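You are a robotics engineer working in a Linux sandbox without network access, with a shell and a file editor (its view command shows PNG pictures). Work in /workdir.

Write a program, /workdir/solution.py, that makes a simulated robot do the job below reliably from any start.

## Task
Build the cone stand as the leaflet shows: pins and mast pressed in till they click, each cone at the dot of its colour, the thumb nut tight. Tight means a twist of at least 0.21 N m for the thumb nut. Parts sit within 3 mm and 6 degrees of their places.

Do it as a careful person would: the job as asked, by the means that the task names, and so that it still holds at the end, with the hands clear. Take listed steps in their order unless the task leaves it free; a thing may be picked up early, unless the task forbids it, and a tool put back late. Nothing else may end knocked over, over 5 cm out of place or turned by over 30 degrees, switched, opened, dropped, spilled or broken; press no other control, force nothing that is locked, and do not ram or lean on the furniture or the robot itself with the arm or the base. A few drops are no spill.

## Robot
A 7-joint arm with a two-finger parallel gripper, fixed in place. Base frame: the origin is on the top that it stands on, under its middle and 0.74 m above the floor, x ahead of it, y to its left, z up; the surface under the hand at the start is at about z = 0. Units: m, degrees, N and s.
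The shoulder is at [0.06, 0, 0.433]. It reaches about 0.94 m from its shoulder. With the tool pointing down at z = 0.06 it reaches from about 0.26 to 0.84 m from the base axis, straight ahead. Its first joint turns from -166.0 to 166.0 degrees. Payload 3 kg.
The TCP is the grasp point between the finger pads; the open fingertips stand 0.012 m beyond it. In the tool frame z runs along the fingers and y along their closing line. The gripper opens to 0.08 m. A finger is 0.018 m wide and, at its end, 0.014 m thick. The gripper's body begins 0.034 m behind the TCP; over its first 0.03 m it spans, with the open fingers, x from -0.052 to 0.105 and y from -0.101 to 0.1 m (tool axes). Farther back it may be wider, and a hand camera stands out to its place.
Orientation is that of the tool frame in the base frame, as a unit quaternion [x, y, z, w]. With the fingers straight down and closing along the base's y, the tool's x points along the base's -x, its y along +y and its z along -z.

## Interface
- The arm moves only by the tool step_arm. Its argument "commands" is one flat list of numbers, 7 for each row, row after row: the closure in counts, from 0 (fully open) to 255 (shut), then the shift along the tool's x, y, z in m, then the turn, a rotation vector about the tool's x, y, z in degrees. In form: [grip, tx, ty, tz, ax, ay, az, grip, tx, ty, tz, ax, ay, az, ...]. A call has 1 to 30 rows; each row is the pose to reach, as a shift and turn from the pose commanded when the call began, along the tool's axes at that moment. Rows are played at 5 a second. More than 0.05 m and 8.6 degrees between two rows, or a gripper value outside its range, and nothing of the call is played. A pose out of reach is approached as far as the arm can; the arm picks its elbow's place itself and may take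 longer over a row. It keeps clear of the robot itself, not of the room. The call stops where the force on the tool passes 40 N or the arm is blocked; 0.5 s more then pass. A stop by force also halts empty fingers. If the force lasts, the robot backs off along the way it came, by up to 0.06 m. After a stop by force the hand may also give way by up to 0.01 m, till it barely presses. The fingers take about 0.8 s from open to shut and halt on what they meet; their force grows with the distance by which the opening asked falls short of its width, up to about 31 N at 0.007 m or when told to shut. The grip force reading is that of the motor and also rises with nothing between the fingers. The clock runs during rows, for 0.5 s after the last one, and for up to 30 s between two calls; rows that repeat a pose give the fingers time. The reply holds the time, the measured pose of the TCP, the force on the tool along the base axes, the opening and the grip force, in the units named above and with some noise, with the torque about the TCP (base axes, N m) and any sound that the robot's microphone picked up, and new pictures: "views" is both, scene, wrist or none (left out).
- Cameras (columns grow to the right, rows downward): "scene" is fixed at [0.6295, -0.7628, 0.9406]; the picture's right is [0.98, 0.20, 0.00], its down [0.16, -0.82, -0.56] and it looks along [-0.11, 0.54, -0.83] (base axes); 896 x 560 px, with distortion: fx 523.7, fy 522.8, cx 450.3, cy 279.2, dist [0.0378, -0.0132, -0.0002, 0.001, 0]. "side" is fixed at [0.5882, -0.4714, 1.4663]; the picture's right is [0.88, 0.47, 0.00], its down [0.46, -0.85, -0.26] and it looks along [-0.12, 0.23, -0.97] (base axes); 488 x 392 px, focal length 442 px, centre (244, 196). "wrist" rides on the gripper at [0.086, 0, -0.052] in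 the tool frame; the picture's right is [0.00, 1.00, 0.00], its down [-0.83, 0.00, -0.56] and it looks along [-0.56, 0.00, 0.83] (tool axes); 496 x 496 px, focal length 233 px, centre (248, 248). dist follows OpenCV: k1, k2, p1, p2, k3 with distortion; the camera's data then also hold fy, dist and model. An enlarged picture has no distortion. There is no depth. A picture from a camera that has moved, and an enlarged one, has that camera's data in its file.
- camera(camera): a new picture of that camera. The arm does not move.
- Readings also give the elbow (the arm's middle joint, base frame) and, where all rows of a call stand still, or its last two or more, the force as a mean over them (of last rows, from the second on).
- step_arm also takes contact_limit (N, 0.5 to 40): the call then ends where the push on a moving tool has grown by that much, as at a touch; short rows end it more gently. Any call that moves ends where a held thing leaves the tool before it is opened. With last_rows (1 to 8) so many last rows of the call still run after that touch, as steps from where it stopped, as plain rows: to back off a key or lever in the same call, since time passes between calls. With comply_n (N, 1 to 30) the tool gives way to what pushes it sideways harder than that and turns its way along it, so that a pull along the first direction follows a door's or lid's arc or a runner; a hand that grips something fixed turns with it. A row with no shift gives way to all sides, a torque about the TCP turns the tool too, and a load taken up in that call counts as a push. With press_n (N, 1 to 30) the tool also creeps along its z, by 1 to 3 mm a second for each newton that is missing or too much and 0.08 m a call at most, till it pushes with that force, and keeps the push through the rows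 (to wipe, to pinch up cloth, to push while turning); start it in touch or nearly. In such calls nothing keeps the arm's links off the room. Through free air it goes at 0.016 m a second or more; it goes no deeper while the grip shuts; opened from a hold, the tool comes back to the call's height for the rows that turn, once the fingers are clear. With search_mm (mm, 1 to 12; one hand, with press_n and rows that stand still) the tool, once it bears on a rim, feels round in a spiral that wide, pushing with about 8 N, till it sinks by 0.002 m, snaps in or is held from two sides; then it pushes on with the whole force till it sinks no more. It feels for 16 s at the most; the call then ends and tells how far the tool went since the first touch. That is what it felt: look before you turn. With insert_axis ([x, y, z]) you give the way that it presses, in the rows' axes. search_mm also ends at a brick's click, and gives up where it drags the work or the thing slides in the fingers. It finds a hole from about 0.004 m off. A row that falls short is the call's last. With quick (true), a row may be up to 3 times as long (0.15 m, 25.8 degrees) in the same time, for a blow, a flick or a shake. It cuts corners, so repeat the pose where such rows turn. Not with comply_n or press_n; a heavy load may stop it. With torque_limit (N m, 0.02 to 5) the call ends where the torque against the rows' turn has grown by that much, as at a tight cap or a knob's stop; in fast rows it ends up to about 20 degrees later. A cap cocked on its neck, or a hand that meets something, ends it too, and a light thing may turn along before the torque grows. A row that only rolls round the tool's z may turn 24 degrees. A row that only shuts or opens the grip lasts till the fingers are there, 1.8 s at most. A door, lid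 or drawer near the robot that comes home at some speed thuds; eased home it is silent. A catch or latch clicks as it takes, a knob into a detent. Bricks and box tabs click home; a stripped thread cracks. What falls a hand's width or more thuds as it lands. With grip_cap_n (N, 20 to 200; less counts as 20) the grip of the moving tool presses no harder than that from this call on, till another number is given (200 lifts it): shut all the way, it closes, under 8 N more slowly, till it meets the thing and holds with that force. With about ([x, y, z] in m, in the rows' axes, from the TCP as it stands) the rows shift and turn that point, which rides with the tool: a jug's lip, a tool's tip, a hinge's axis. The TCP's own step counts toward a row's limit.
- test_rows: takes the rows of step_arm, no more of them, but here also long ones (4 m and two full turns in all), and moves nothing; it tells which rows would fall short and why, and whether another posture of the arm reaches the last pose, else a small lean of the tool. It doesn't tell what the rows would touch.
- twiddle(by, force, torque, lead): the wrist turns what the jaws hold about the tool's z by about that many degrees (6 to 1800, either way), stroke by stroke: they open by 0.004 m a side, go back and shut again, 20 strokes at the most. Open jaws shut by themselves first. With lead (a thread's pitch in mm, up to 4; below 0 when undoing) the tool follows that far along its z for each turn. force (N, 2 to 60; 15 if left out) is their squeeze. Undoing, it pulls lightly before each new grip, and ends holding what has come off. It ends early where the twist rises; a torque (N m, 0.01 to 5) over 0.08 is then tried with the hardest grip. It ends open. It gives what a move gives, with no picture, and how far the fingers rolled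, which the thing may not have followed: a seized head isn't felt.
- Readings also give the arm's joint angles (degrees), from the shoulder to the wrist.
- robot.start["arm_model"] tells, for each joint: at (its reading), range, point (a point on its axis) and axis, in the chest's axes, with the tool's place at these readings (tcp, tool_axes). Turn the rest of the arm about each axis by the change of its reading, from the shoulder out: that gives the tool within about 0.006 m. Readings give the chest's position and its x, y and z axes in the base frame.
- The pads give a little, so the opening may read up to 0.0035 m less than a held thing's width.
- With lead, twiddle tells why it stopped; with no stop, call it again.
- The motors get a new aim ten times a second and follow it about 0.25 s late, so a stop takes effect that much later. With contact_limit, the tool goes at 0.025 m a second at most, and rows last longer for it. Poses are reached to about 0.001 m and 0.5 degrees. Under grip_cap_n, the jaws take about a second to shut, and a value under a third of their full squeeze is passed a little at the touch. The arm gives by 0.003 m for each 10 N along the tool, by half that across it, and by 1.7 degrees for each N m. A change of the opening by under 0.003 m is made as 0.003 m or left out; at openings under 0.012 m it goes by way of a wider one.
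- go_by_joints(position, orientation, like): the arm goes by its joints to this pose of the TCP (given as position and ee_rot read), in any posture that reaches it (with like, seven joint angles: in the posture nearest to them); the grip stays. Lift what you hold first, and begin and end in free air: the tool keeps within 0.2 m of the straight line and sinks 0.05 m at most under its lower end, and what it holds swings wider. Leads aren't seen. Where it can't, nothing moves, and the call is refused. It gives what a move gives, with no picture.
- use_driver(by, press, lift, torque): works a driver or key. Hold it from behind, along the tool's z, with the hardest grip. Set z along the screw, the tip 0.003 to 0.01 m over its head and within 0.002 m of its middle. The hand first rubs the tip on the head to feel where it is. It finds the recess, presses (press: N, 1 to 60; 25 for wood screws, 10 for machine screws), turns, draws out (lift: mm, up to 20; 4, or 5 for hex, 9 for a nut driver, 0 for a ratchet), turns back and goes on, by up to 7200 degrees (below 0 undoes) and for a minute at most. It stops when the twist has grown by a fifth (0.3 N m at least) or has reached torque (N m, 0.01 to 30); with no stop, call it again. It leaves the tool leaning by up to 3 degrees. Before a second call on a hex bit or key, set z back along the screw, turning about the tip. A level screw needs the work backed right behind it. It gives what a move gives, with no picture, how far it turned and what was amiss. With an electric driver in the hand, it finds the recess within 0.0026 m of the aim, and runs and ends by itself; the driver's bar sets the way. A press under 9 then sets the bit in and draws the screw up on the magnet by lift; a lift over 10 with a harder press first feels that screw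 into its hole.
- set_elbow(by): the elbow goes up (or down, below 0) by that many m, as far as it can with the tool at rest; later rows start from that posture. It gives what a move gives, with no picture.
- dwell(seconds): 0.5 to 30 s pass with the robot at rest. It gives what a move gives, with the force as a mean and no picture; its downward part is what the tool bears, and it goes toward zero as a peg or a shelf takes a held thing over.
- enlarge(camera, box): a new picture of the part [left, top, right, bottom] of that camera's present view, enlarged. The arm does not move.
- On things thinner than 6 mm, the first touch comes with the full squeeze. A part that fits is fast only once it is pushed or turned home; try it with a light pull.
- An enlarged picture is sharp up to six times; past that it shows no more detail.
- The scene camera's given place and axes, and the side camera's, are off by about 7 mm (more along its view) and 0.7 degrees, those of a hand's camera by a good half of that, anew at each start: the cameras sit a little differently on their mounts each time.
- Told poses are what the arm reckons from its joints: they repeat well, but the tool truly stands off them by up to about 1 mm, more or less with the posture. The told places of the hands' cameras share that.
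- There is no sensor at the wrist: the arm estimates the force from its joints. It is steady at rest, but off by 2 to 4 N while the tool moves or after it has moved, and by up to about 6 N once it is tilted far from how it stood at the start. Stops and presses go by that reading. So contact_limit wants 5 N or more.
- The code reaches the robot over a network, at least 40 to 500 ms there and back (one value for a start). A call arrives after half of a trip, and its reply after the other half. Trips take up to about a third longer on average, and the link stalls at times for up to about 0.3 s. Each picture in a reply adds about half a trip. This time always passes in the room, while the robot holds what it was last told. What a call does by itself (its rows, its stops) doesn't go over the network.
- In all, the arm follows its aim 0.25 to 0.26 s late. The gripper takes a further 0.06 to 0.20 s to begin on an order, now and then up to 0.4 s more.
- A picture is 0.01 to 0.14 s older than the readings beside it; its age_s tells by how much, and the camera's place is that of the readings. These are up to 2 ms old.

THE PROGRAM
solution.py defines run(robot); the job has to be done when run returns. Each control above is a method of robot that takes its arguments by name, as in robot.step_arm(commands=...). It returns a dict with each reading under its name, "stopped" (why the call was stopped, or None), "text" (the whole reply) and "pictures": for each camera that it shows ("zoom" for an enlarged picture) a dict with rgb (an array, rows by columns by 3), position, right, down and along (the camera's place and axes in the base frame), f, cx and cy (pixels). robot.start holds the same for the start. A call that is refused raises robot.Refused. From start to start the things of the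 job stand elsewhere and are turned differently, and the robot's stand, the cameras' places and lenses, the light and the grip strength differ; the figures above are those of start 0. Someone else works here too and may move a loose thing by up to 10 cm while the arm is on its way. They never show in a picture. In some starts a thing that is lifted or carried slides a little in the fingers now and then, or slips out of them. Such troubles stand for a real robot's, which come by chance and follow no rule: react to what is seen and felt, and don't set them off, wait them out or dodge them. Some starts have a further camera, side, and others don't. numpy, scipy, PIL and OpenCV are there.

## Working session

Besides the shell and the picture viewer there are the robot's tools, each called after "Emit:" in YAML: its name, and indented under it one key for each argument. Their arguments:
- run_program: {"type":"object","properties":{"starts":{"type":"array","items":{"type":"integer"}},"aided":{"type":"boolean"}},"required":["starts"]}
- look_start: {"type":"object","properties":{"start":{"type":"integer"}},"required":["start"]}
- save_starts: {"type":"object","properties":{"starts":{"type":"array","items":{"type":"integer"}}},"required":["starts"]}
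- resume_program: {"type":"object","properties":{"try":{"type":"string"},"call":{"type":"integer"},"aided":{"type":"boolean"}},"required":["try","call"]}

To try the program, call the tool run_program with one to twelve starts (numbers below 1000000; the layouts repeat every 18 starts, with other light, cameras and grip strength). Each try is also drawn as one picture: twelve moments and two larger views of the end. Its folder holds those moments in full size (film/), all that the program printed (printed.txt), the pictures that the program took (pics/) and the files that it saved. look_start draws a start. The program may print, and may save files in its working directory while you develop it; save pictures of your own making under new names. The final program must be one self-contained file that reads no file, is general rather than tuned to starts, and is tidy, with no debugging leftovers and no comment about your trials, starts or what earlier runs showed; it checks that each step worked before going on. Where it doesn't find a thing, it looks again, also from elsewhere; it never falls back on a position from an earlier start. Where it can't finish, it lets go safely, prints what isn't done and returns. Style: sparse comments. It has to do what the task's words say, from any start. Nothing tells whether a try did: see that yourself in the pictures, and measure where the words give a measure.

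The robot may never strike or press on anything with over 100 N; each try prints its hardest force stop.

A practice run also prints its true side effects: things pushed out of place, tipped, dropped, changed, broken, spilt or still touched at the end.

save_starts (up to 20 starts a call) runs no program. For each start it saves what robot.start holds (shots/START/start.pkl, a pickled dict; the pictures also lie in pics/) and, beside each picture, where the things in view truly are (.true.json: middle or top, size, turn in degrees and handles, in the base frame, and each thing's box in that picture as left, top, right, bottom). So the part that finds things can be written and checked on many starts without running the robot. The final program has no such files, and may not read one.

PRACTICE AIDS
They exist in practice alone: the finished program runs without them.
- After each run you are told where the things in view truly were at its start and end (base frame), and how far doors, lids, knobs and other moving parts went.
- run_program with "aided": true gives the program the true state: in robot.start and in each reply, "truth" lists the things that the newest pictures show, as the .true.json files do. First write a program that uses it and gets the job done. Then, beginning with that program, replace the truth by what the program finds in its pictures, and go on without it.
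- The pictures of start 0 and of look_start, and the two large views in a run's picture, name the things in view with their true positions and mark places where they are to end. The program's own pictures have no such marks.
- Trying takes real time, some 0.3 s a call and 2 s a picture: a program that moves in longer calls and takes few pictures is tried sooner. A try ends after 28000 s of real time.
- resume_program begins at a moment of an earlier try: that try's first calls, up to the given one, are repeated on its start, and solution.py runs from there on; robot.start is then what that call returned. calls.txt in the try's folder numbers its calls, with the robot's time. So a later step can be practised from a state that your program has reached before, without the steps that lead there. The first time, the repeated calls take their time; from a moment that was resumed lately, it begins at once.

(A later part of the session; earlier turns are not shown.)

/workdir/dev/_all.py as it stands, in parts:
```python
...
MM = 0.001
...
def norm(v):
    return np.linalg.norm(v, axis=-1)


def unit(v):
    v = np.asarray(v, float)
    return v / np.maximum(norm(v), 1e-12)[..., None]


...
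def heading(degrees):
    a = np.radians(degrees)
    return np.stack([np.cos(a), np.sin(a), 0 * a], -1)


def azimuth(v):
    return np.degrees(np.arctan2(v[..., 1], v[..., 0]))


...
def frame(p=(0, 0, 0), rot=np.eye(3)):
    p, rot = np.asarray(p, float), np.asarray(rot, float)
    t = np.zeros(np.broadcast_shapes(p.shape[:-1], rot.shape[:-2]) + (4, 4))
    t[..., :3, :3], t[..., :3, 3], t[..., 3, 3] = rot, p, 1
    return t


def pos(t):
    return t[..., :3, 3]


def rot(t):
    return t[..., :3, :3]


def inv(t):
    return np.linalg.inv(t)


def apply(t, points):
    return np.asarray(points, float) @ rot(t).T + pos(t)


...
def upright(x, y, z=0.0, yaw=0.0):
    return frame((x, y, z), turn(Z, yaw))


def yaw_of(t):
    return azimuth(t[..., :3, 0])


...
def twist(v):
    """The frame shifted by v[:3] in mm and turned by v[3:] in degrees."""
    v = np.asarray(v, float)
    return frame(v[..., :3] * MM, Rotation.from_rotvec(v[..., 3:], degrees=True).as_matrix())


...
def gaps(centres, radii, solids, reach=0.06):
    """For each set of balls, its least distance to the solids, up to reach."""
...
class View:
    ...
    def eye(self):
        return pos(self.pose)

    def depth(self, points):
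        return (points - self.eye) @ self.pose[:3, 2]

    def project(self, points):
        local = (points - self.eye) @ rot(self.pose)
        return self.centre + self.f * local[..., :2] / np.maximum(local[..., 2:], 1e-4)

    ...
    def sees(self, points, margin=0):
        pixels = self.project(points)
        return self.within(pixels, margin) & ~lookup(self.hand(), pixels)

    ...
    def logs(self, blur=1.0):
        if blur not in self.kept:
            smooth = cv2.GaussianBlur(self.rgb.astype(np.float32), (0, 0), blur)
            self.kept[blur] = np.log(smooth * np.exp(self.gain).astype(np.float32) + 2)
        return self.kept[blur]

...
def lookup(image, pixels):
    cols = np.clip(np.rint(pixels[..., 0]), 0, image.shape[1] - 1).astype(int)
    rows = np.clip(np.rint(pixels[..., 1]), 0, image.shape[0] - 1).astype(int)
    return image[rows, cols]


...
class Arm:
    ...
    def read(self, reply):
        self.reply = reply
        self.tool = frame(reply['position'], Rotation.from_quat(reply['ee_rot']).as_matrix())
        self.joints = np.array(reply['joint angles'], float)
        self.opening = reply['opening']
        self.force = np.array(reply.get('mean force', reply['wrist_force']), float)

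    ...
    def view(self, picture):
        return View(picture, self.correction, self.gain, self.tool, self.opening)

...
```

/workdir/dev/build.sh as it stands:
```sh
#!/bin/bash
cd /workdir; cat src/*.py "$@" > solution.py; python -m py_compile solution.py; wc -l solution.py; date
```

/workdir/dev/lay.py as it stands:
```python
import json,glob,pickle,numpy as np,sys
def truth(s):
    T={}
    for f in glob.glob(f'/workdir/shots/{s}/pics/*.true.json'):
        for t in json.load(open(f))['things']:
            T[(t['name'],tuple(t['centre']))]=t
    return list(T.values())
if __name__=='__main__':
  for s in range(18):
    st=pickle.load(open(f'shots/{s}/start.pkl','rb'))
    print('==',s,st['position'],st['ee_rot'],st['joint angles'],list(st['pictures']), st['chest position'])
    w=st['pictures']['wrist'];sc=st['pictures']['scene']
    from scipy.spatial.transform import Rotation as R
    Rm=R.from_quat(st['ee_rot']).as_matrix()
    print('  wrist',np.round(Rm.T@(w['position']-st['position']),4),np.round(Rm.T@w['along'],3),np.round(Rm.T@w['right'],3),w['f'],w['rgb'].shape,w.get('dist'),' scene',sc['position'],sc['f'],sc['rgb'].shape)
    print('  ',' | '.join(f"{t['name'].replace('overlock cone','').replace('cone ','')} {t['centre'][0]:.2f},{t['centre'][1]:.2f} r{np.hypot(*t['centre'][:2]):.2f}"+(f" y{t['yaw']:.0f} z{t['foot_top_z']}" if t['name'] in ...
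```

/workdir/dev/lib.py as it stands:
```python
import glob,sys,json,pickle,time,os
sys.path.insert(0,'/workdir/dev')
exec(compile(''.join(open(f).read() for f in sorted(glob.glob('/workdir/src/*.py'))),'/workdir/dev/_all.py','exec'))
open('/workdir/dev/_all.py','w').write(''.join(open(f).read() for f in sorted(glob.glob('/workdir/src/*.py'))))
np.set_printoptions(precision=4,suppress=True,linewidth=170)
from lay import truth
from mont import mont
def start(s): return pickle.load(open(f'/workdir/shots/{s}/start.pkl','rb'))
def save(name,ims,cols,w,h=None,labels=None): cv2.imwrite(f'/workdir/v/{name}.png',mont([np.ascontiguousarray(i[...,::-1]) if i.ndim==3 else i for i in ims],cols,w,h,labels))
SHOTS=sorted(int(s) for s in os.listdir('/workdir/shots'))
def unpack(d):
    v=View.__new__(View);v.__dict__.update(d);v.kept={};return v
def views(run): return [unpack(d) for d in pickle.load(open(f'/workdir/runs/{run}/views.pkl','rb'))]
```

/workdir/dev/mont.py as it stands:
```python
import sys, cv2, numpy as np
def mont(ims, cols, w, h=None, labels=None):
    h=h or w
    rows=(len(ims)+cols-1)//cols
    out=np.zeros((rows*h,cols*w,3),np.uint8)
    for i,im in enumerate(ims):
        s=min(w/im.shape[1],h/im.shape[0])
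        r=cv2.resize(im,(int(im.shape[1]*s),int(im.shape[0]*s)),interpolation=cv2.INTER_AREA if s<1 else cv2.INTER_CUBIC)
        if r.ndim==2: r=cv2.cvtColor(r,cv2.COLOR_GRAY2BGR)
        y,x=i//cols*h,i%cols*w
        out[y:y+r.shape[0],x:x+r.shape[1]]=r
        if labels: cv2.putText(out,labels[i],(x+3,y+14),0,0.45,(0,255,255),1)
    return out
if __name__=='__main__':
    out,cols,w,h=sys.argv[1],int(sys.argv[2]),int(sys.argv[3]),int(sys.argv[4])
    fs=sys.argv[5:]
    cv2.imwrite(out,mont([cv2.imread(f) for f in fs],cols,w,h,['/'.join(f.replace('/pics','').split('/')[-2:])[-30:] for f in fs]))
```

View /workdir/v/a.png

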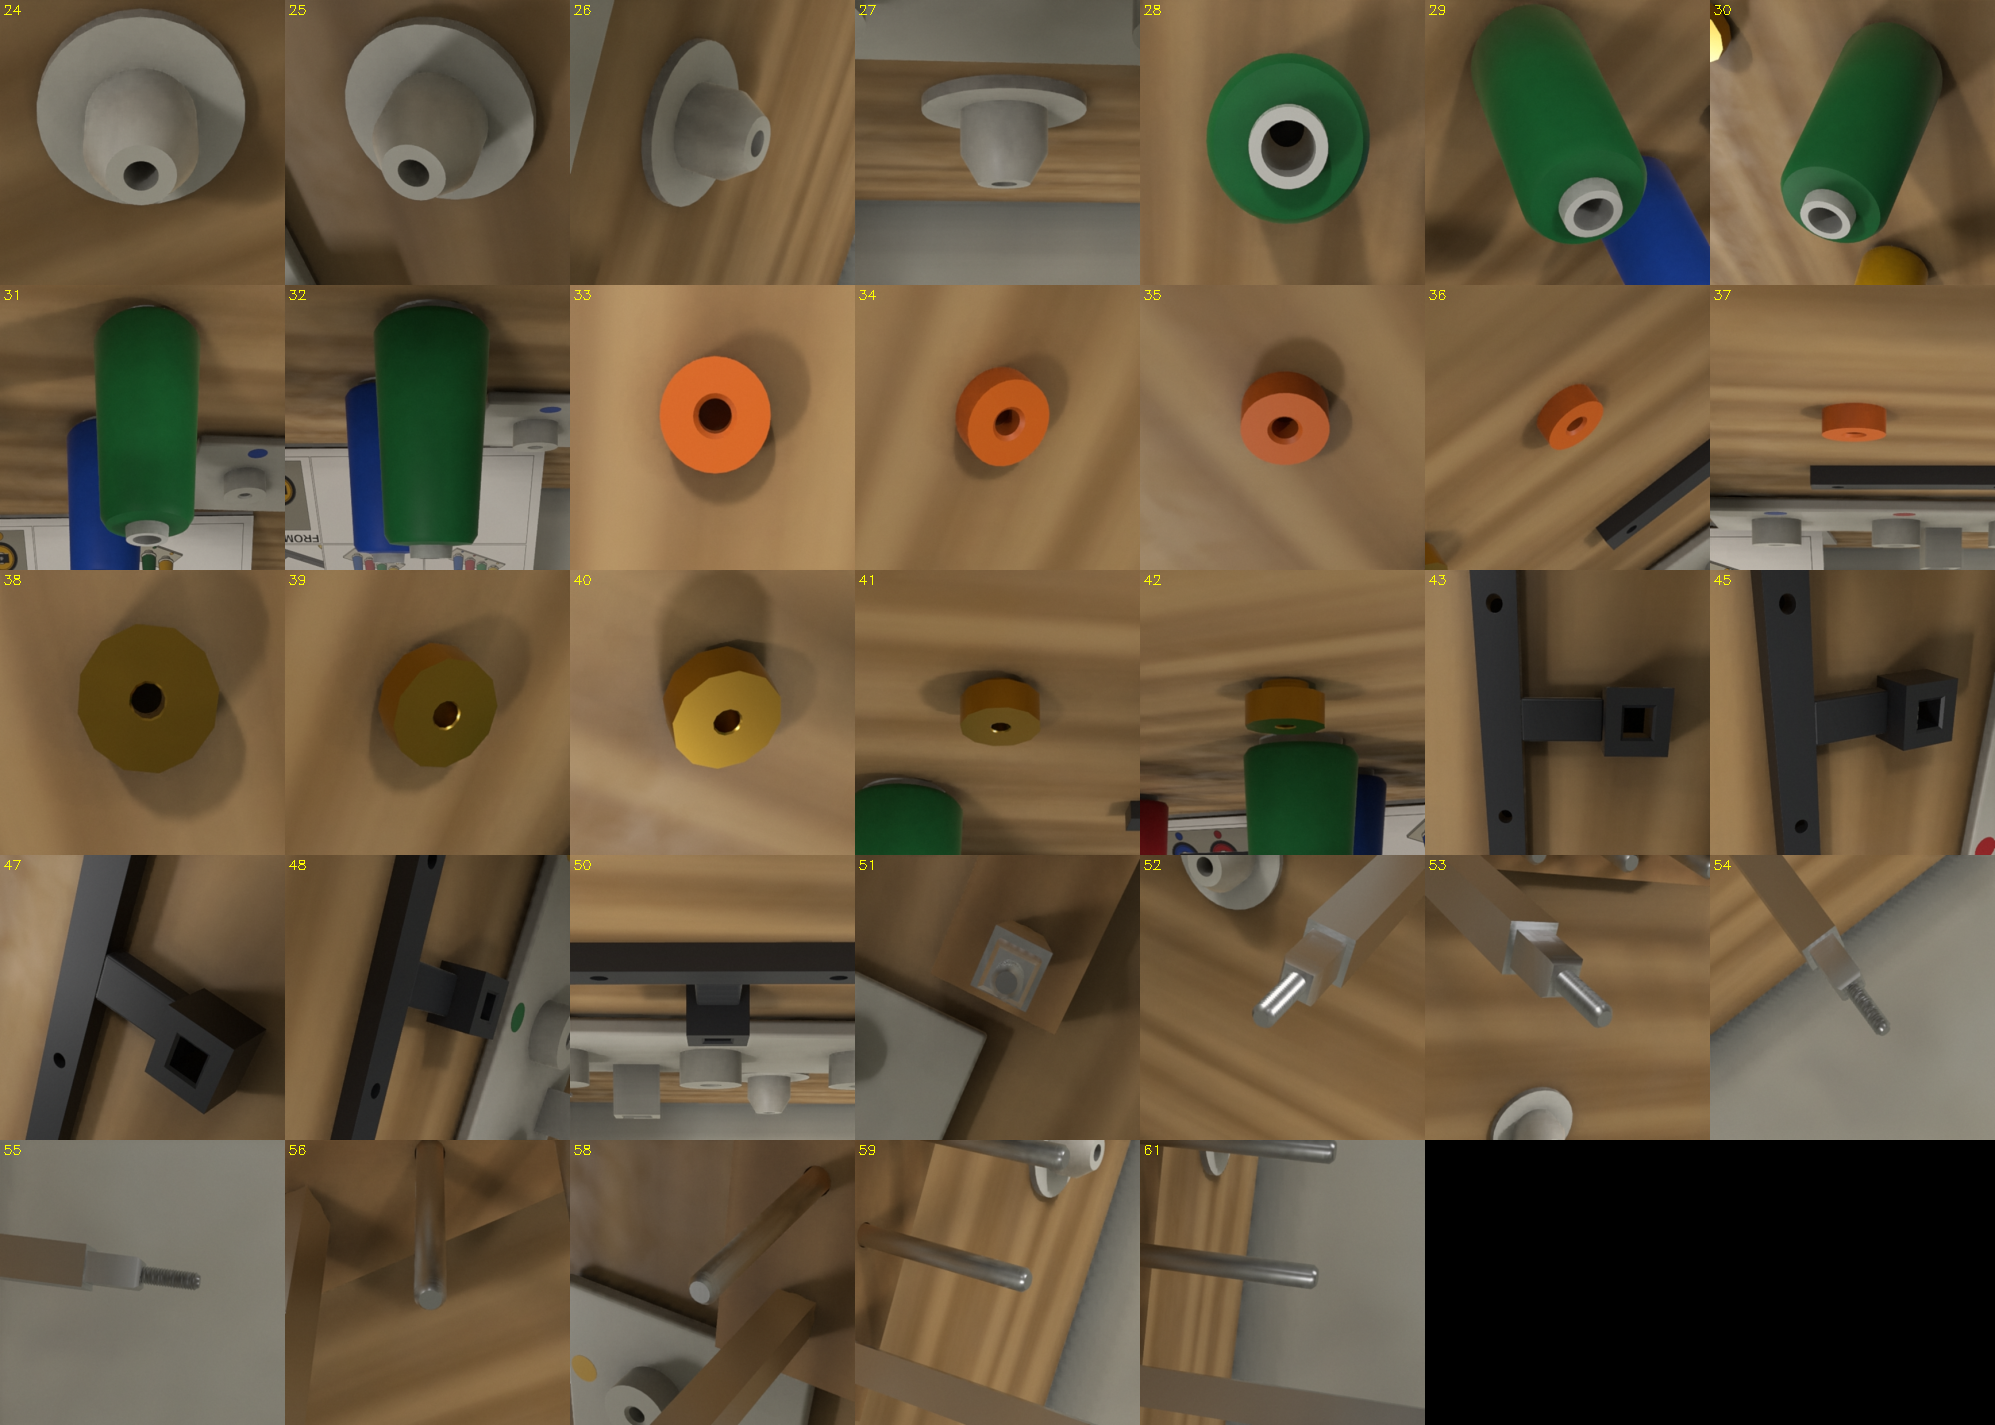

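```bash
cd /workdir; cat > src/30_shape.py <<'E'

# ---------------------------------------------------------------- shapes and their fit to pictures

class Shape:
    """The edges of a thing and the convex lumps that hide them, built up in mm."""

    def __init__(self, spacing=1.5):
        self.spacing, self.edges, self.flanks, self.lumps = spacing, np.zeros((0, 13)), [], []

    def edge(self, points, tangents, face_a, face_b, crisp):
        columns = np.broadcast_arrays(MM * points, tangents, unit(face_a), unit(face_b))
        self.edges = np.vstack([self.edges, np.column_stack([*columns, [crisp] * len(points)])])
        return self

    def line(self, a, b, face_a=Z, face_b=Z, crisp=True):
        a, b = np.array([a, b], float)
        count = int(np.clip(norm(b - a) / self.spacing, 4, 60))
        return self.edge(np.linspace(a, b, count + 2)[1:-1], unit(b - a), face_a, face_b, crisp)

    def square(self, half, z, y=0, face=Z):
        corners = np.sqrt(2) * half * heading(np.arange(45, 406, 90)) + (0, y, z)
        for a, b in zip(corners, corners[1:]):
            self.line(a, b, face, face)
        return self

    def ring(self, radius, z, x=0, y=0, faces=((0, 1), (0, 1)), crisp=True):
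        out = heading(np.linspace(0, 360, int(np.clip(6 * radius / self.spacing, 28, 72)), False))
        return self.edge(radius * out + (x, y, z), np.cross(Z, out),
                         *[side * out + up * Z for side, up in faces], crisp)

    def block(self, x0, x1, y0, y1, z0, z1, foot=True):
        limits = np.array([[x0, x1], [y0, y1], [z0, z1]], float)
        for axis, one, two in itertools.product(range(3), (0, 1), (0, 1)):
            j, k = (axis + 1) % 3, (axis + 2) % 3
            ends = limits.T.copy()
            ends[:, j], ends[:, k] = limits[j, one], limits[k, two]
            if foot or ends[1, 2] > z0:
                self.line(*ends, np.eye(3)[j] * (2 * one - 1), np.eye(3)[k] * (2 * two - 1), axis != 2)
        self.lumps.append((np.vstack([-np.eye(3), np.eye(3)]), MM * (limits * (-1, 1)).T.ravel()))
        return self

    def lathe(self, profile, crisp=(), x=0, y=0, foot=True):
        """A turned body from (radius, height) pairs; crisp lists the corners that always show."""
        profile = np.array(profile, float)
        faces = [(0, -1)] + [(dz, -dr) for dr, dz in unit(np.diff(profile, axis=0))] + [(0, 1)]
        out, middle = heading(np.arange(0, 360, 15)), MM * np.array([x, y, 0])
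        for i in range(0 if foot else 1, len(profile)):
            self.ring(*profile[i], x, y, faces[i:i + 2], i in crisp)
        for (r0, z0), (r1, z1) in zip(MM * profile, MM * profile[1:]):
            slope = (r0 - r1) / (z1 - z0)
            self.flanks.append((middle, r0, z0, z1, slope))
            self.lumps.append((np.vstack([out + slope * Z, Z, -Z]),
                               np.append(out @ middle + 0.99 * r0 + slope * z0, (z1, -z0))))
        return self

    def outline(self, eye):
        """The points and directions of the edges that show from the eye."""
        points, tangents, face_a, face_b, crisp = np.split(self.edges, (3, 6, 9, 12), 1)
        a, b = (np.sum(face * unit(eye - points), 1) > 0.02 for face in (face_a, face_b))
        shows = np.where(crisp[:, 0] > 0, a | b, a ^ b)
        points, tangents = [points[shows]], [tangents[shows]]
        for middle, r0, z0, z1, slope in self.flanks:
            offset = eye - middle
            cosine = (r0 - slope * (offset[2] - z0)) / max(np.hypot(*offset[:2]), 1e-9)
            count = int(min((z1 - z0) / MM / self.spacing, 50) * norm(unit(offset - z1 * Z)[:2]))
            if abs(cosine) < 1 and count:
                rise = np.linspace(0, z1 - z0, count + 2)[1:-1, None]
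                for out in heading(azimuth(offset) + np.degrees(np.arccos(cosine)) * np.array([-1, 1])):
                    points.append(middle + (r0 - slope * rise) * out + (z0 + rise) * Z)
                    tangents.append(np.tile(unit(Z - slope * out), (count, 1)))
        points, tangents = np.vstack(points), np.vstack(tangents)
        shows = abs(np.sum(tangents * unit(eye - points), 1)) < 0.97
        for normals, offsets in self.lumps:
            closing, inside = (eye - points) @ normals.T + 1e-12, offsets - 0.1 * MM - points @ normals.T
            meets = inside / closing
            enters = np.where(closing < 0, meets, 0).max(1)
            shows &= np.maximum(enters, 0) >= np.where(closing > 0, meets, 1).min(1)
        return points[shows], tangents[shows]


def unhidden(points, eye, solids):
    clear = np.ones(len(points), bool)
    if solids and len(points):
        steps = np.linspace(0.004, min(0.4, 0.8 * norm(eye - points).min()), 60)
        rays = points[:, None] + unit(eye - points)[:, None] * steps[:, None]
        clear = gaps(rays, np.zeros(len(steps)), solids, 2 * MM) > MM
    return clear


def showing(shape, pose, view, hiding=(), margin=3):
    """The shape's edges, in its own frame, that this view can see."""
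    points, tangents = shape.outline(apply(inv(pose), view.eye))
    seen = view.sees(apply(pose, points), margin)
    seen[seen] = unhidden(apply(pose, points[seen]), view.eye, hiding)
    return points[seen], tangents[seen]


def across(view, pose, points, tangents):
    pixels = view.project(apply(pose, points))
    along = unit(view.project(apply(pose, points + 1e-4 * tangents)) - pixels)
    return pixels, along[:, ::-1] * (1, -1)


def contrast(view, pixels, normals, reach):
    """How sharply the colour steps at each whole offset up to reach along the normals."""
    if 'smooth' not in view.kept:
        view.kept['smooth'] = np.exp(view.logs(0.8) / 2)
    offsets = np.arange(-reach - 4, reach + 5)[:, None]
    strip = 0
    for side in (-2, -1, 0, 1, 2):
        at = (pixels + side * normals[:, ::-1] * (1, -1))[:, None] + offsets * normals[:, None]
        strip = strip + cv2.remap(view.kept['smooth'], at.astype(np.float32), None,
                                  cv2.INTER_LINEAR, borderMode=cv2.BORDER_REPLICATE) / 5
    strip = 2 * strip - 1.2 * strip.mean(2, keepdims=True)
    slope = strip[:, 2:] - strip[:, :-2]
    return norm(slope[:, 3:-3]), norm(slope[:, 6:] + slope[:, :-6]) / 2


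def presence(sharp, broad):
    step = np.maximum(sharp - broad, 0) ** 2
    return step / (step + 0.25 ** 2)


def nearest_edges(view, pixels, normals, reach):
    sharp, broad = contrast(view, pixels, normals, reach + 1)
    offsets = np.arange(-reach, reach + 1)
    before, here, after = sharp[:, :-2], sharp[:, 1:-1], sharp[:, 2:]
    strength = presence(sharp, broad)[:, 1:-1] * ((here >= before) & (here > after))
    appeal = strength * here ** 0.3 / (1 + (offsets / (0.7 * reach)) ** 2)
    at = np.arange(len(pixels)), appeal.argmax(1)
    fine = 0.5 * (after[at] - before[at]) / np.maximum(2 * here[at] - before[at] - after[at], 1e-6)
    return offsets[at[1]] + np.clip(fine, -0.5, 0.5), strength[at]


def agreement(shape, poses, view, hiding=(), tolerance=1.0, samples=160):
    """For poses that lie near each other, the share of the shape's edges that the view shows."""
    middle = poses[len(poses) // 2]
    points, tangents = showing(shape, middle, view, hiding)
    if len(points) < 12:
        return np.zeros(len(poses))
    pick = np.linspace(0, len(points) - 1, min(samples, len(points))).astype(int)
    points, tangents = points[pick], tangents[pick]
    pixels = view.project(points @ np.swapaxes(rot(poses), 1, 2) + pos(poses)[:, None])
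    low = np.clip(pixels.min((0, 1)) - 8, 0, view.size - 16).astype(int)
    high = np.clip(pixels.max((0, 1)) + 9, low + 16, view.size).astype(int)
    patch = np.exp(view.logs(1.0)[low[1]:high[1], low[0]:high[0]] / 2)
    patch = 2 * patch - 1.2 * patch.mean(2, keepdims=True)
    patch = patch - 0.9 * cv2.GaussianBlur(patch, (0, 0), 2.5)
    gx, gy = (cv2.Sobel(patch, cv2.CV_32F, *order, scale=0.25) for order in ((1, 0), (0, 1)))
    xx, xy, yy = (np.sum(a * b, 2) for a, b in ((gx, gx), (gx, gy), (gy, gy)))
    bins = np.rint(azimuth(across(view, middle, points, tangents)[1]) / 15).astype(int) % 12
    spread = np.ones((2 * int(tolerance) + 1,) * 2, np.uint8)
    total = np.zeros(len(poses))
    for k in np.unique(bins):
        c, s, _ = heading(30.0 * k).astype(np.float32)
        energy = np.maximum(c * (xx - yy) + 2 * s * xy - 0.5 * (xx + yy), 0)
        response = cv2.dilate(energy / (energy + 0.02), spread)
        total += lookup(response, pixels[:, bins == k] - low).sum(1)
    return total / len(points)


def search(shape, pose, views, ranges, pivot=None, hiding=()):
    """The best of a grid of poses; ranges gives (span, step) for each freedom that is searched."""
    pivot = frame(pos(pose)) if pivot is None else pivot
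    axes = [np.arange(-round(ranges[i][0] / ranges[i][1]), round(ranges[i][0] / ranges[i][1]) + 1)
            * ranges[i][1] if i in ranges else [0] for i in range(6)]
    poses = pivot @ twist(np.stack(np.meshgrid(*axes), -1).reshape(-1, 6)) @ inv(pivot) @ pose
    step = MM * max(ranges[i][1] for i in ranges if i < 3)
    scores = sum(agreement(shape, poses, view, hiding,
                           0.4 * step * view.f / max(view.depth(pos(pose)), 0.05)) for view in views)
    return poses[scores.argmax()]


def fit(shape, pose, views, slack, pivot=None, hiding=(), reaches=(8, 5, 3, 2)):
    """Draws the shape onto the edges in the views. Slack is how far (mm, degrees) each freedom
    may plausibly be off. Returns the pose and the share of its edges that were found."""
    pivot = frame(pos(pose)) if pivot is None else pivot
    slack, first, state, score = np.array(slack, float), pose, np.zeros(6), 0.0

    def posed(v):
        return pivot @ twist(v * slack) @ inv(pivot) @ first

    for reach in reaches:
        matches = [m for m in (match(shape, pose, view, reach, hiding) for view in views) if m]
        if not matches:
            return first, 0.0
        strength = np.concatenate([m.strength for m in matches])
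        nudges = 1e-2 / np.maximum(slack, 1e-2)
        for _ in range(2):
            errors = np.array([np.concatenate([m.errors(t) for m in matches])
                               for t in posed(state + np.vstack([np.zeros(6), np.diag(nudges)]))])
            jac, step = (errors[1:] - errors[0]).T / nudges, np.zeros(6)
            for _ in range(4):
                weights = strength / (1 + ((errors[0] + jac @ step) / (0.35 * reach)) ** 2) ** 2
                weights = weights * 60 / max(strength.sum(), 30)
                step = -np.linalg.solve(jac.T @ (weights[:, None] * jac) + np.eye(6),
                                        jac.T @ (weights * errors[0]) + state)
            state = state + step
        pose = posed(state)
        score = float(np.mean(strength * np.exp(-((errors[0] + jac @ step) / 1.5) ** 4)))
    return pose, score


class Match:
    """Points of a shape's edges and the lines in a view on which they were found."""

    def __init__(self, view, points, found, normals, strength):
        self.view, self.points, self.found = view, points, found
        self.normals, self.strength = normals, strength

    def errors(self, pose):
        return np.sum((self.view.project(apply(pose, self.points)) - self.found) * self.normals, 1)


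def match(shape, pose, view, reach, hiding=()):
    points, tangents = showing(shape, pose, view, hiding)
    if len(points) < 12:
        return None
    pixels, normals = across(view, pose, points, tangents)
    offsets, strength = nearest_edges(view, pixels, normals, reach)
    return Match(view, points, pixels + offsets[:, None] * normals, normals, strength)

E
cat >> dev/lib.py <<'E'
def draw(view,shape,pose,im=None,col=(0,255,0),hiding=(),scale=1):
    im=cv2.resize(view.rgb,None,fx=scale,fy=scale,interpolation=cv2.INTER_CUBIC) if im is None else im
    p,t=showing(shape,pose,view,hiding)
    for u in (view.project(apply(pose,p))+.5)*scale-.5: cv2.circle(im,tuple(int(round(c*16)) for c in u),14,col,-1,cv2.LINE_AA,4)
    return im
E
cat > dev/geo.py <<'E'
exec(open('/workdir/dev/lib.py').read())
V=views('006_start0')
def base(p):
    s=Shape().block(-160,160,-60,60,0,p[0],foot=False).block(-p[1],p[1],p[2]-p[1],p[2]+p[1],p[0],38,foot=False).square(p[3],38,p[2])
    for k in(-1.5,-.5,.5,1.5):
        x=k*p[4];s.lathe([(p[5],p[0]),(p[5],p[6])],(1,),x,p[7],foot=False).ring(p[8],p[6],x,p[7]).ring(p[9],p[11],x,p[10])
    return s
pb=np.array([8,13,40,8.5,74,16,22,-10,5.5,7,-48,8.2])+.013
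def geofit(make,p,pose,vs,corr=np.zeros(6),calib=False,reaches=(14,10,7,5,3,2,2),slack=(20,20,0,0,0,3),sv=(.4,.4,.4,.04,.04,.04)):
    poses=[];slack=np.array(slack,float)
    keys=[];gi=[]
    for v in vs:
        k=[i for i,t in enumerate(keys) if abs(t-v.told).max()<.003]
        if not k: keys.append(v.told);k=[len(keys)-1]
        gi.append(k[0])
    n=len(p);x=np.concatenate([p,np.zeros(6),corr,np.zeros(6*len(keys))]);x0=x.copy();x0[n+6:n+12]*=not calib
    sig=np.concatenate([np.full(n,3.),slack+1e-4,[5,5,5,.5,.5,.5] if calib else [1e-4]*6,np.tile(sv,len(keys))])
    def setup(x):
        for v,g in zip(vs,gi): v.pose=v.told@twist(x[n+6:n+12])@twist(x[n+12+6*g:n+18+6*g])
        return pose@twist(x[n:n+6])
    for reach in reaches:
        P=setup(x);sh=make(x[:n]);M=[match(sh,P,v,reach) for v in vs]
        ok=[m for m in M if m]
        e0=np.concatenate([m.errors(P) for m in ok]);w0=np.concatenate([m.strength for m in ok]);J=np.zeros((len(e0),len(x)))
        from scipy.spatial import cKDTree
        for i in range(len(x)):
            y=x.copy();y[i]+=.002;Q=setup(y)
            if i<n:
                s2=make(y[:n]);es=[]
                for m in ok:
                    q,_=s2.outline(apply(inv(P),m.view.eye));d,j=cKDTree(q).query(m.points);pts=np.where(d[:,None]<2e-5,q[j],m.points)
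                    es.append(Match(m.view,pts,m.found,m.normals,0).errors(Q))
                e=np.concatenate(es)
            else: e=np.concatenate([m.errors(Q) for m in ok])
            J[:,i]=(e-e0)/.002
        d=np.zeros(len(x))
        for _ in range(8):
            w=w0/(1+((e0+J@d)/(.4*reach))**2)**1.5*.3
            d=-np.linalg.solve(J.T@(w[:,None]*J)+np.diag(sig**-2),J.T@(w*e0)+(x-x0)/sig**2)
        x=x+d
    P=setup(x)
    print('geo',np.round(x[:n],2),'pose',pos(P),round(yaw_of(P),2),'corr',np.round(x[n+6:n+12],3),'res',np.median(abs(e0[w0>.5])).round(2),'viewrms',np.round(np.sqrt((x[n+12:].reshape(-1,6)**2).mean(0)),2))
    return x[:n],P,x[n+6:n+12]
if __name__=='__main__':
    B=upright(.5,-.174,0,-44);vs=[v for v in V if v.tag[:4]=='base']
    ps=[v for v in V if v.tag in('basep','guidep')][:5]+views('005_start0')[1::2]
    p,P,c=geofit(base,pb,B,ps,calib=True,reaches=(20,20,14,14,10,7,5,3,2,2))
    p,P,c=geofit(base,p,P,vs+ps[3:],c,calib=True)
    save('a',[draw(v,base(p),P) for v in vs[0:24:3]+[vs[2],vs[12]]],5,400)
E
time python dev/geo.py
```

```text
geo [  8.91  13.09  40.     6.87  77.99  16.02  25.94 -11.97   3.64   6.76 -50.    10.14] pose [ 0.4994 -0.174  -0.    ] -44.43 corr [-0.364  0.343  6.685 -0.125 -0.008 -0.035] res 0.18 viewrms [0.16 0.07 0.12 0.01 0.01 0.02]
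geo [  8.9   13.06  40.02   6.92  77.98  16.01  26.   -11.99   3.78   6.88 -50.    10.16] pose [ 0.4994 -0.174  -0.    ] -44.43 corr [-0.4    0.343  6.598 -0.137  0.003 -0.029] res 0.21 viewrms [0.16 0.08 0.12 0.01 0.01 0.01]
real	0m13.077s
user	0m14.265s
sys	0m0.652s
```

View /workdir/v/a.png

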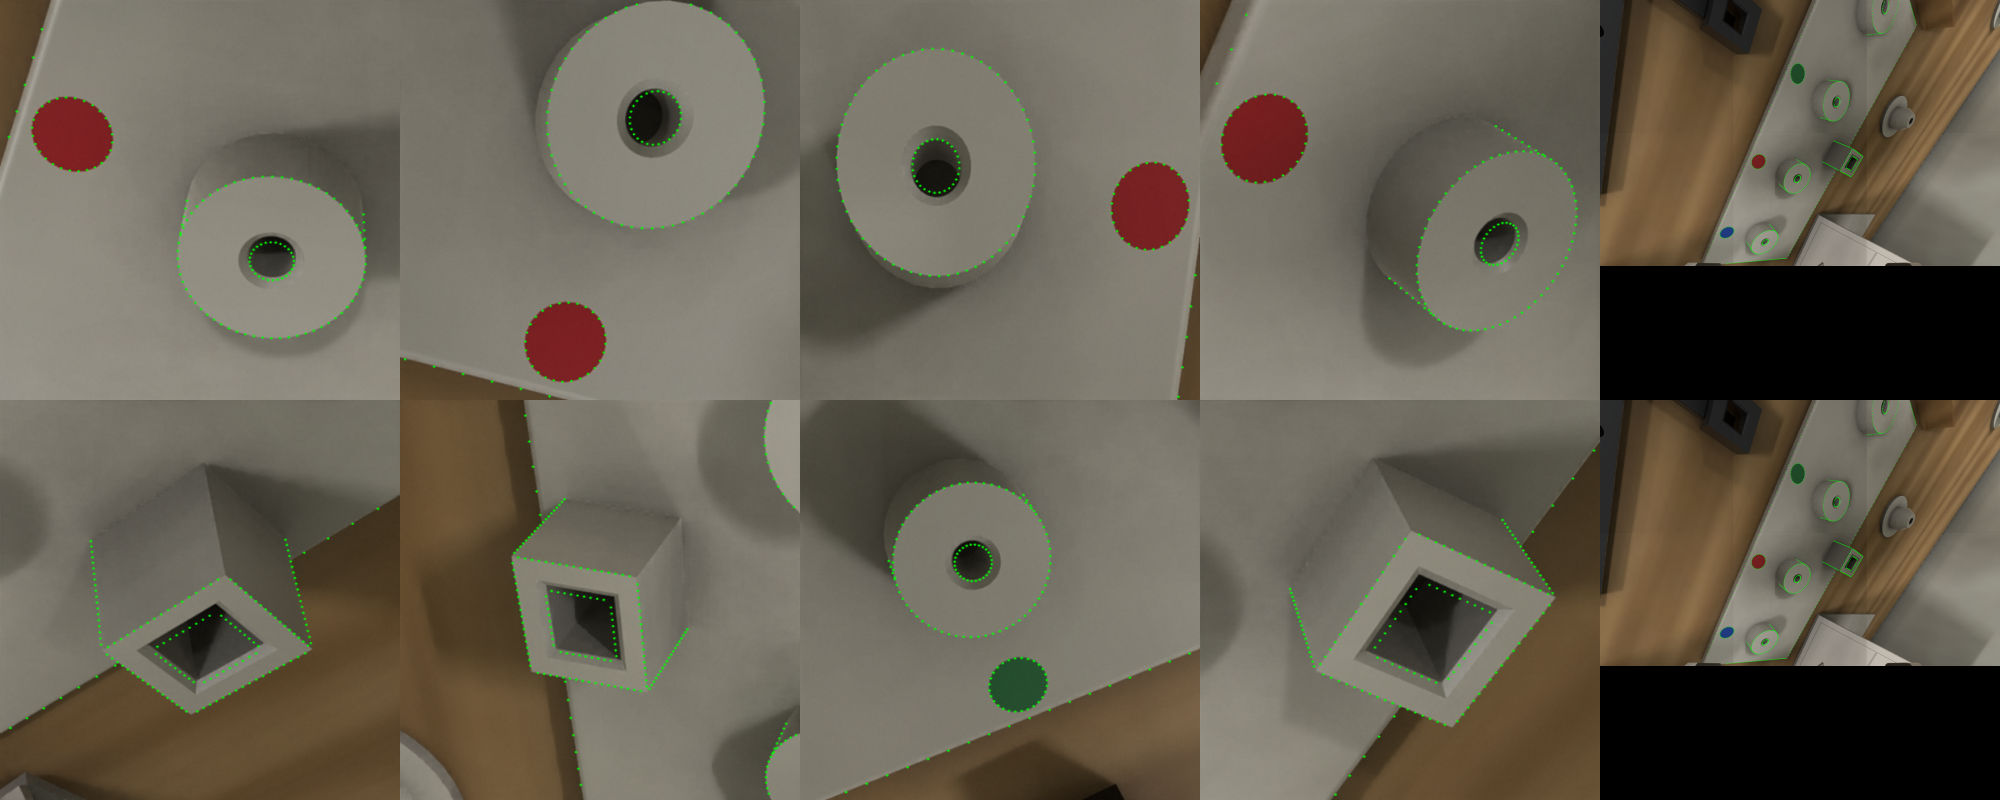

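```bash
cd /workdir; cat > /tmp/a.py <<'E'
__name__='x'
exec(open('dev/geo.py').read())
c=np.array([-0.4,0.343,6.598,-0.137,0.003,-0.029])
for v in V: v.pose=v.told@twist(c)
CH=((-1,1),(-1,0))
def base2(p):
    s=Shape().square(p[0],38,40).square(p[1],p[2],40)
    for x in(-39,39): s.ring(p[3],26,x,-12).ring(p[4],p[5],x,-12,CH)
    return s
def seat(p): return Shape().lathe([(p[0],0),(p[0],p[1])],(1,)).lathe([(p[2],p[1]),(p[3],p[4]),(p[5],p[7])],(2,),foot=False).ring(p[6],p[7])
def cone(p): return Shape().lathe([(p[0],p[1]),(p[2],p[3]),(p[4],p[5]),(p[6],p[7])]).lathe([(p[8],p[7]),(p[8],p[10])],(0,1)).ring(p[9],p[10])
def washer(p): return Shape().lathe([(p[0],0),(p[0],p[1])],(1,)).ring(p[2],p[1]).ring(p[3],p[4],faces=CH)
def nut(p): return Shape().lathe([(p[0],p[5]),(p[0],p[1])],(1,)).ring(p[2],p[1]).ring(p[3],p[4],faces=CH).lathe([(p[6],0),(p[6],p[5])])
def guide(p):
    s=Shape().block(-p[0],p[0],-p[0],p[0],0,p[9]).square(p[1],p[9]).block(-130,130,-p[2]-p[3],-p[2]+p[3],0,p[4]).block(-p[5],p[5],-p[2]+p[3],-p[0],p[6],p[7])
    for x in(-117,-39,39,117): s.ring(p[8],p[4],x,-p[2])
    return s
def mast(p): return Shape().block(-p[0],p[0],-p[0],p[0],100,p[1]).block(-p[2],p[2],-p[2],p[2],p[1],p[3],foot=False).lathe([(p[4],p[3]),(p[4],p[5]),(p[6],p[7])],foot=False)
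def pin(p): return Shape().lathe([(p[0],30),(p[0],p[1]),(p[2],p[3])],(2,),foot=False)
G=upright(0.384,-0.244,0,-40)@frame((0,.024,0))
ims=[]
for tag,make,p,P,show in [('base',base2,[8.7,7.2,36.5,5.6,4.15,24.5],upright(.4994,-.174,0,-44.43),[2]),('seat',seat,[28,4,15.5,14.5,18,9,4.5,28],upright(.526,-.019),[1,3]),('cone',cone,[24,4,27,8,20,100,17,104,10,7,110],upright(.536,-.428),[1,4]),
  ('washer',washer,[11,8,4.3,3.3,7],upright(.377,-.422),[1]),('nut',nut,[13.7,14,3.6,3.1,13.4,4,9],upright(.443,-.47),[1,4]),('guide',guide,[12,6.5,52,8,10,7,2,12,3,20],G,[2,4,5]),('mast',mast,[7,180,5,199,3,218,2,219],upright(.396,.007,.005,-45),[2,4]),('pin',pin,[4,98.8,2.8,100],upright(.364,.039,.005),[2,3])]:
    vs=[v for v in V if v.tag in(tag,tag+'p')];print(tag,end=' ')
    p,P,_=geofit(make,np.array(p)+.013,P,vs,c,slack=(1,1,0,0,0,1),sv=(.15,.15,.15,.01,.01,.01),reaches=(10,7,5,3,2,2) if tag in('seat','cone','guide') else (4,4,3,2,2))
    ims+=[draw(vs[i],make(p),P) for i in show]
save('a',ims,5,400)
E
python /tmp/a.py | sed 's/corr.*res/res/'
```

```text
base geo [ 8.77  7.21 36.48  5.64  4.08 24.51] pose [ 0.4995 -0.174  -0.    ] -44.42 res 0.18 viewrms [0.06 0.05 0.06 0.   0.   0.  ]
seat geo [27.99  3.97 14.95 14.97 17.99  9.03  4.35 27.97] pose [ 0.5257 -0.0187 -0.    ] 0.0 res 0.14 viewrms [0.12 0.09 0.03 0.   0.   0.  ]
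cone geo [ 24.6    4.59  26.98   7.52  22.39  98.78  19.52 102.96  10.12   6.85 109.73] pose [ 0.5361 -0.4276 -0.    ] -0.0 res 0.22 viewrms [0.06 0.11 0.05 0.   0.   0.  ]
washer geo [11.04  7.81  4.35  3.31  7.01] pose [ 0.3772 -0.4224 -0.    ] -0.0 res 0.17 viewrms [0.1  0.1  0.04 0.   0.   0.  ]
nut geo [13.6  13.65  3.21  3.11 13.41  3.64  8.42] pose [ 0.4433 -0.4697 -0.    ] 0.0 res 0.67 viewrms [0.1  0.1  0.03 0.   0.   0.  ]
guide geo [12.01  5.15 51.99  8.    8.69  7.86  8.47  8.45  2.77 19.7 ] pose [ 0.3999 -0.2253 -0.    ] -40.34 res 0.23 viewrms [0.1  0.15 0.1  0.   0.   0.  ]
mast geo [  7.05 179.7    5.02 199.32   2.96 217.19   1.91 218.79] pose [0.396  0.0073 0.005 ] -44.79 res 0.18 viewrms [0.1  0.15 0.06 0.   0.   0.  ]
pin geo [ 3.94 98.18  2.81 99.76] pose [0.3641 0.0393 0.005 ] 0.0 res 0.2 viewrms [0.15 0.1  0.04 0.   0.   0.  ]
```

View /workdir/v/a.png

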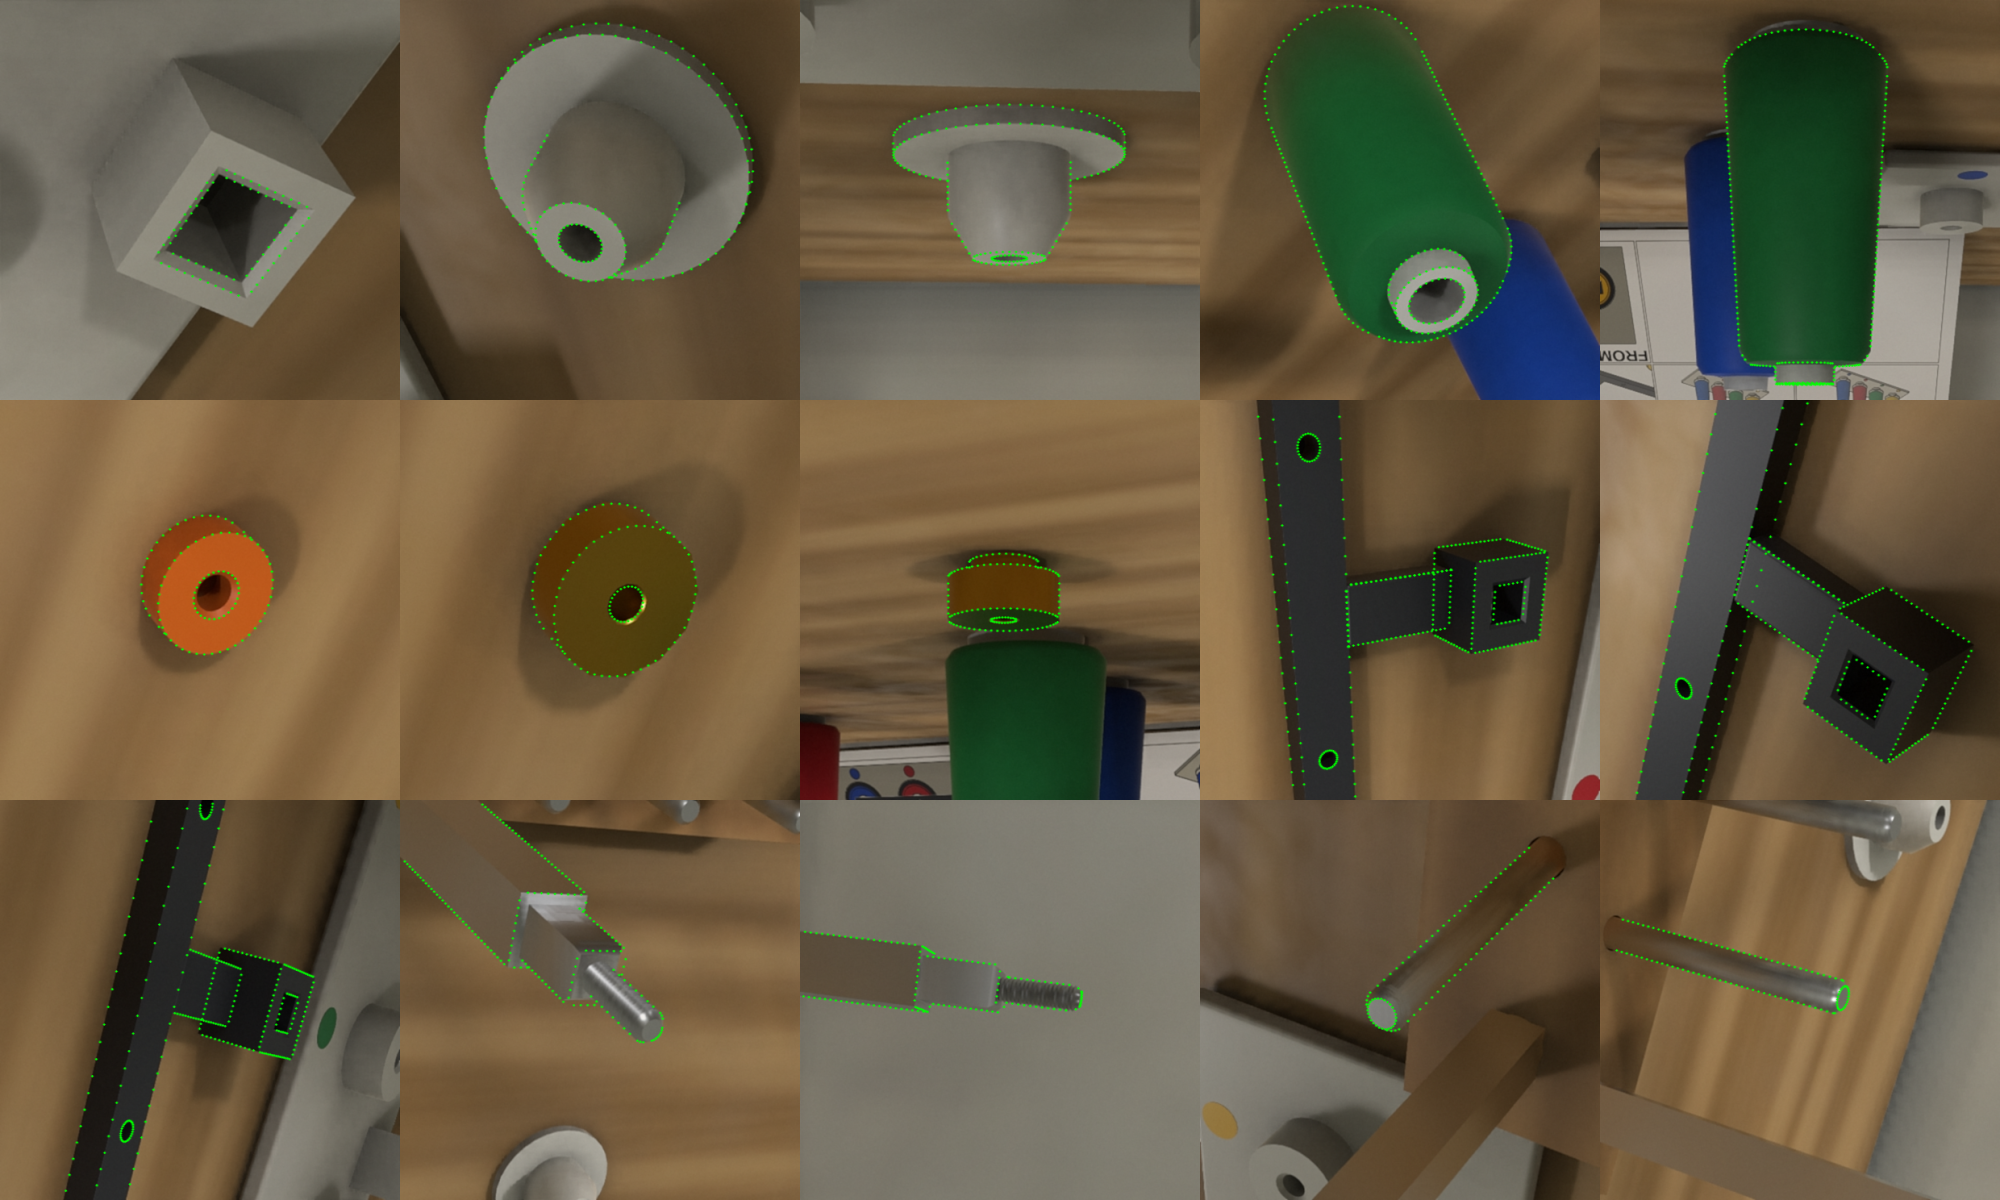

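```bash
cd /workdir
cat > /tmp/a.py <<'E'
__name__='x'
exec(open('dev/geo.py').read())
c=np.array([-0.4,0.343,6.598,-0.137,0.003,-0.029])
S=views('005_start0')
for v in V+S[1:]: v.pose=v.told@twist(c)
def rack(p): return Shape(2).block(p[0],p[1],-p[2],p[2],0,p[3])
def leaf(p):
    a,b,c,d=(-p[0],0,p[1]),(p[0],0,p[1]),(p[0],p[2],p[3]),(-p[0],p[2],p[3]);n=(0,-.8,.6)
    return Shape(3).line(a,b,n,n).line(b,c,n,n).line(c,d,n,n).line(d,a,n,n)
ims=[]
vs=[v for v in V if v.tag in('pinp','basep')]+S[1::2]
p,P,_=geofit(rack,np.array([-190,25,25,35])+.013,upright(.396,.0073,0,-44.79),vs,c,slack=(0,0,0,0,0,0),reaches=(20,14,10,7,5,3,2))
ims+=[draw(vs[i],rack(p),P) for i in (3,4,5,6)]
vs=S[1:]
p,P,_=geofit(leaf,np.array([215,2,172,245])+.013,upright(.7895,-.299,0,-37.4),vs,c,slack=(9,9,0,0,0,2),reaches=(20,20,20,14,10,7,5,3,2))
ims+=[draw(vs[i],leaf(p),P) for i in (5,6)]
save('a',ims,3,660,440)
E
python /tmp/a.py | sed 's/corr.*res/res/'; dev/build.sh dev/x_survey.py
```

```text
geo [-195.21   24.85   28.     34.87] pose [0.396  0.0073 0.    ] -44.79 res 0.29 viewrms [0.18 0.15 0.1  0.01 0.01 0.03]
geo [212.09   4.56 163.43 249.25] pose [ 0.7856 -0.3044  0.    ] -37.75 res 0.26 viewrms [0.08 0.12 0.06 0.01 0.01 0.01]
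786 solution.py
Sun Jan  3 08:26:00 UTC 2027
```

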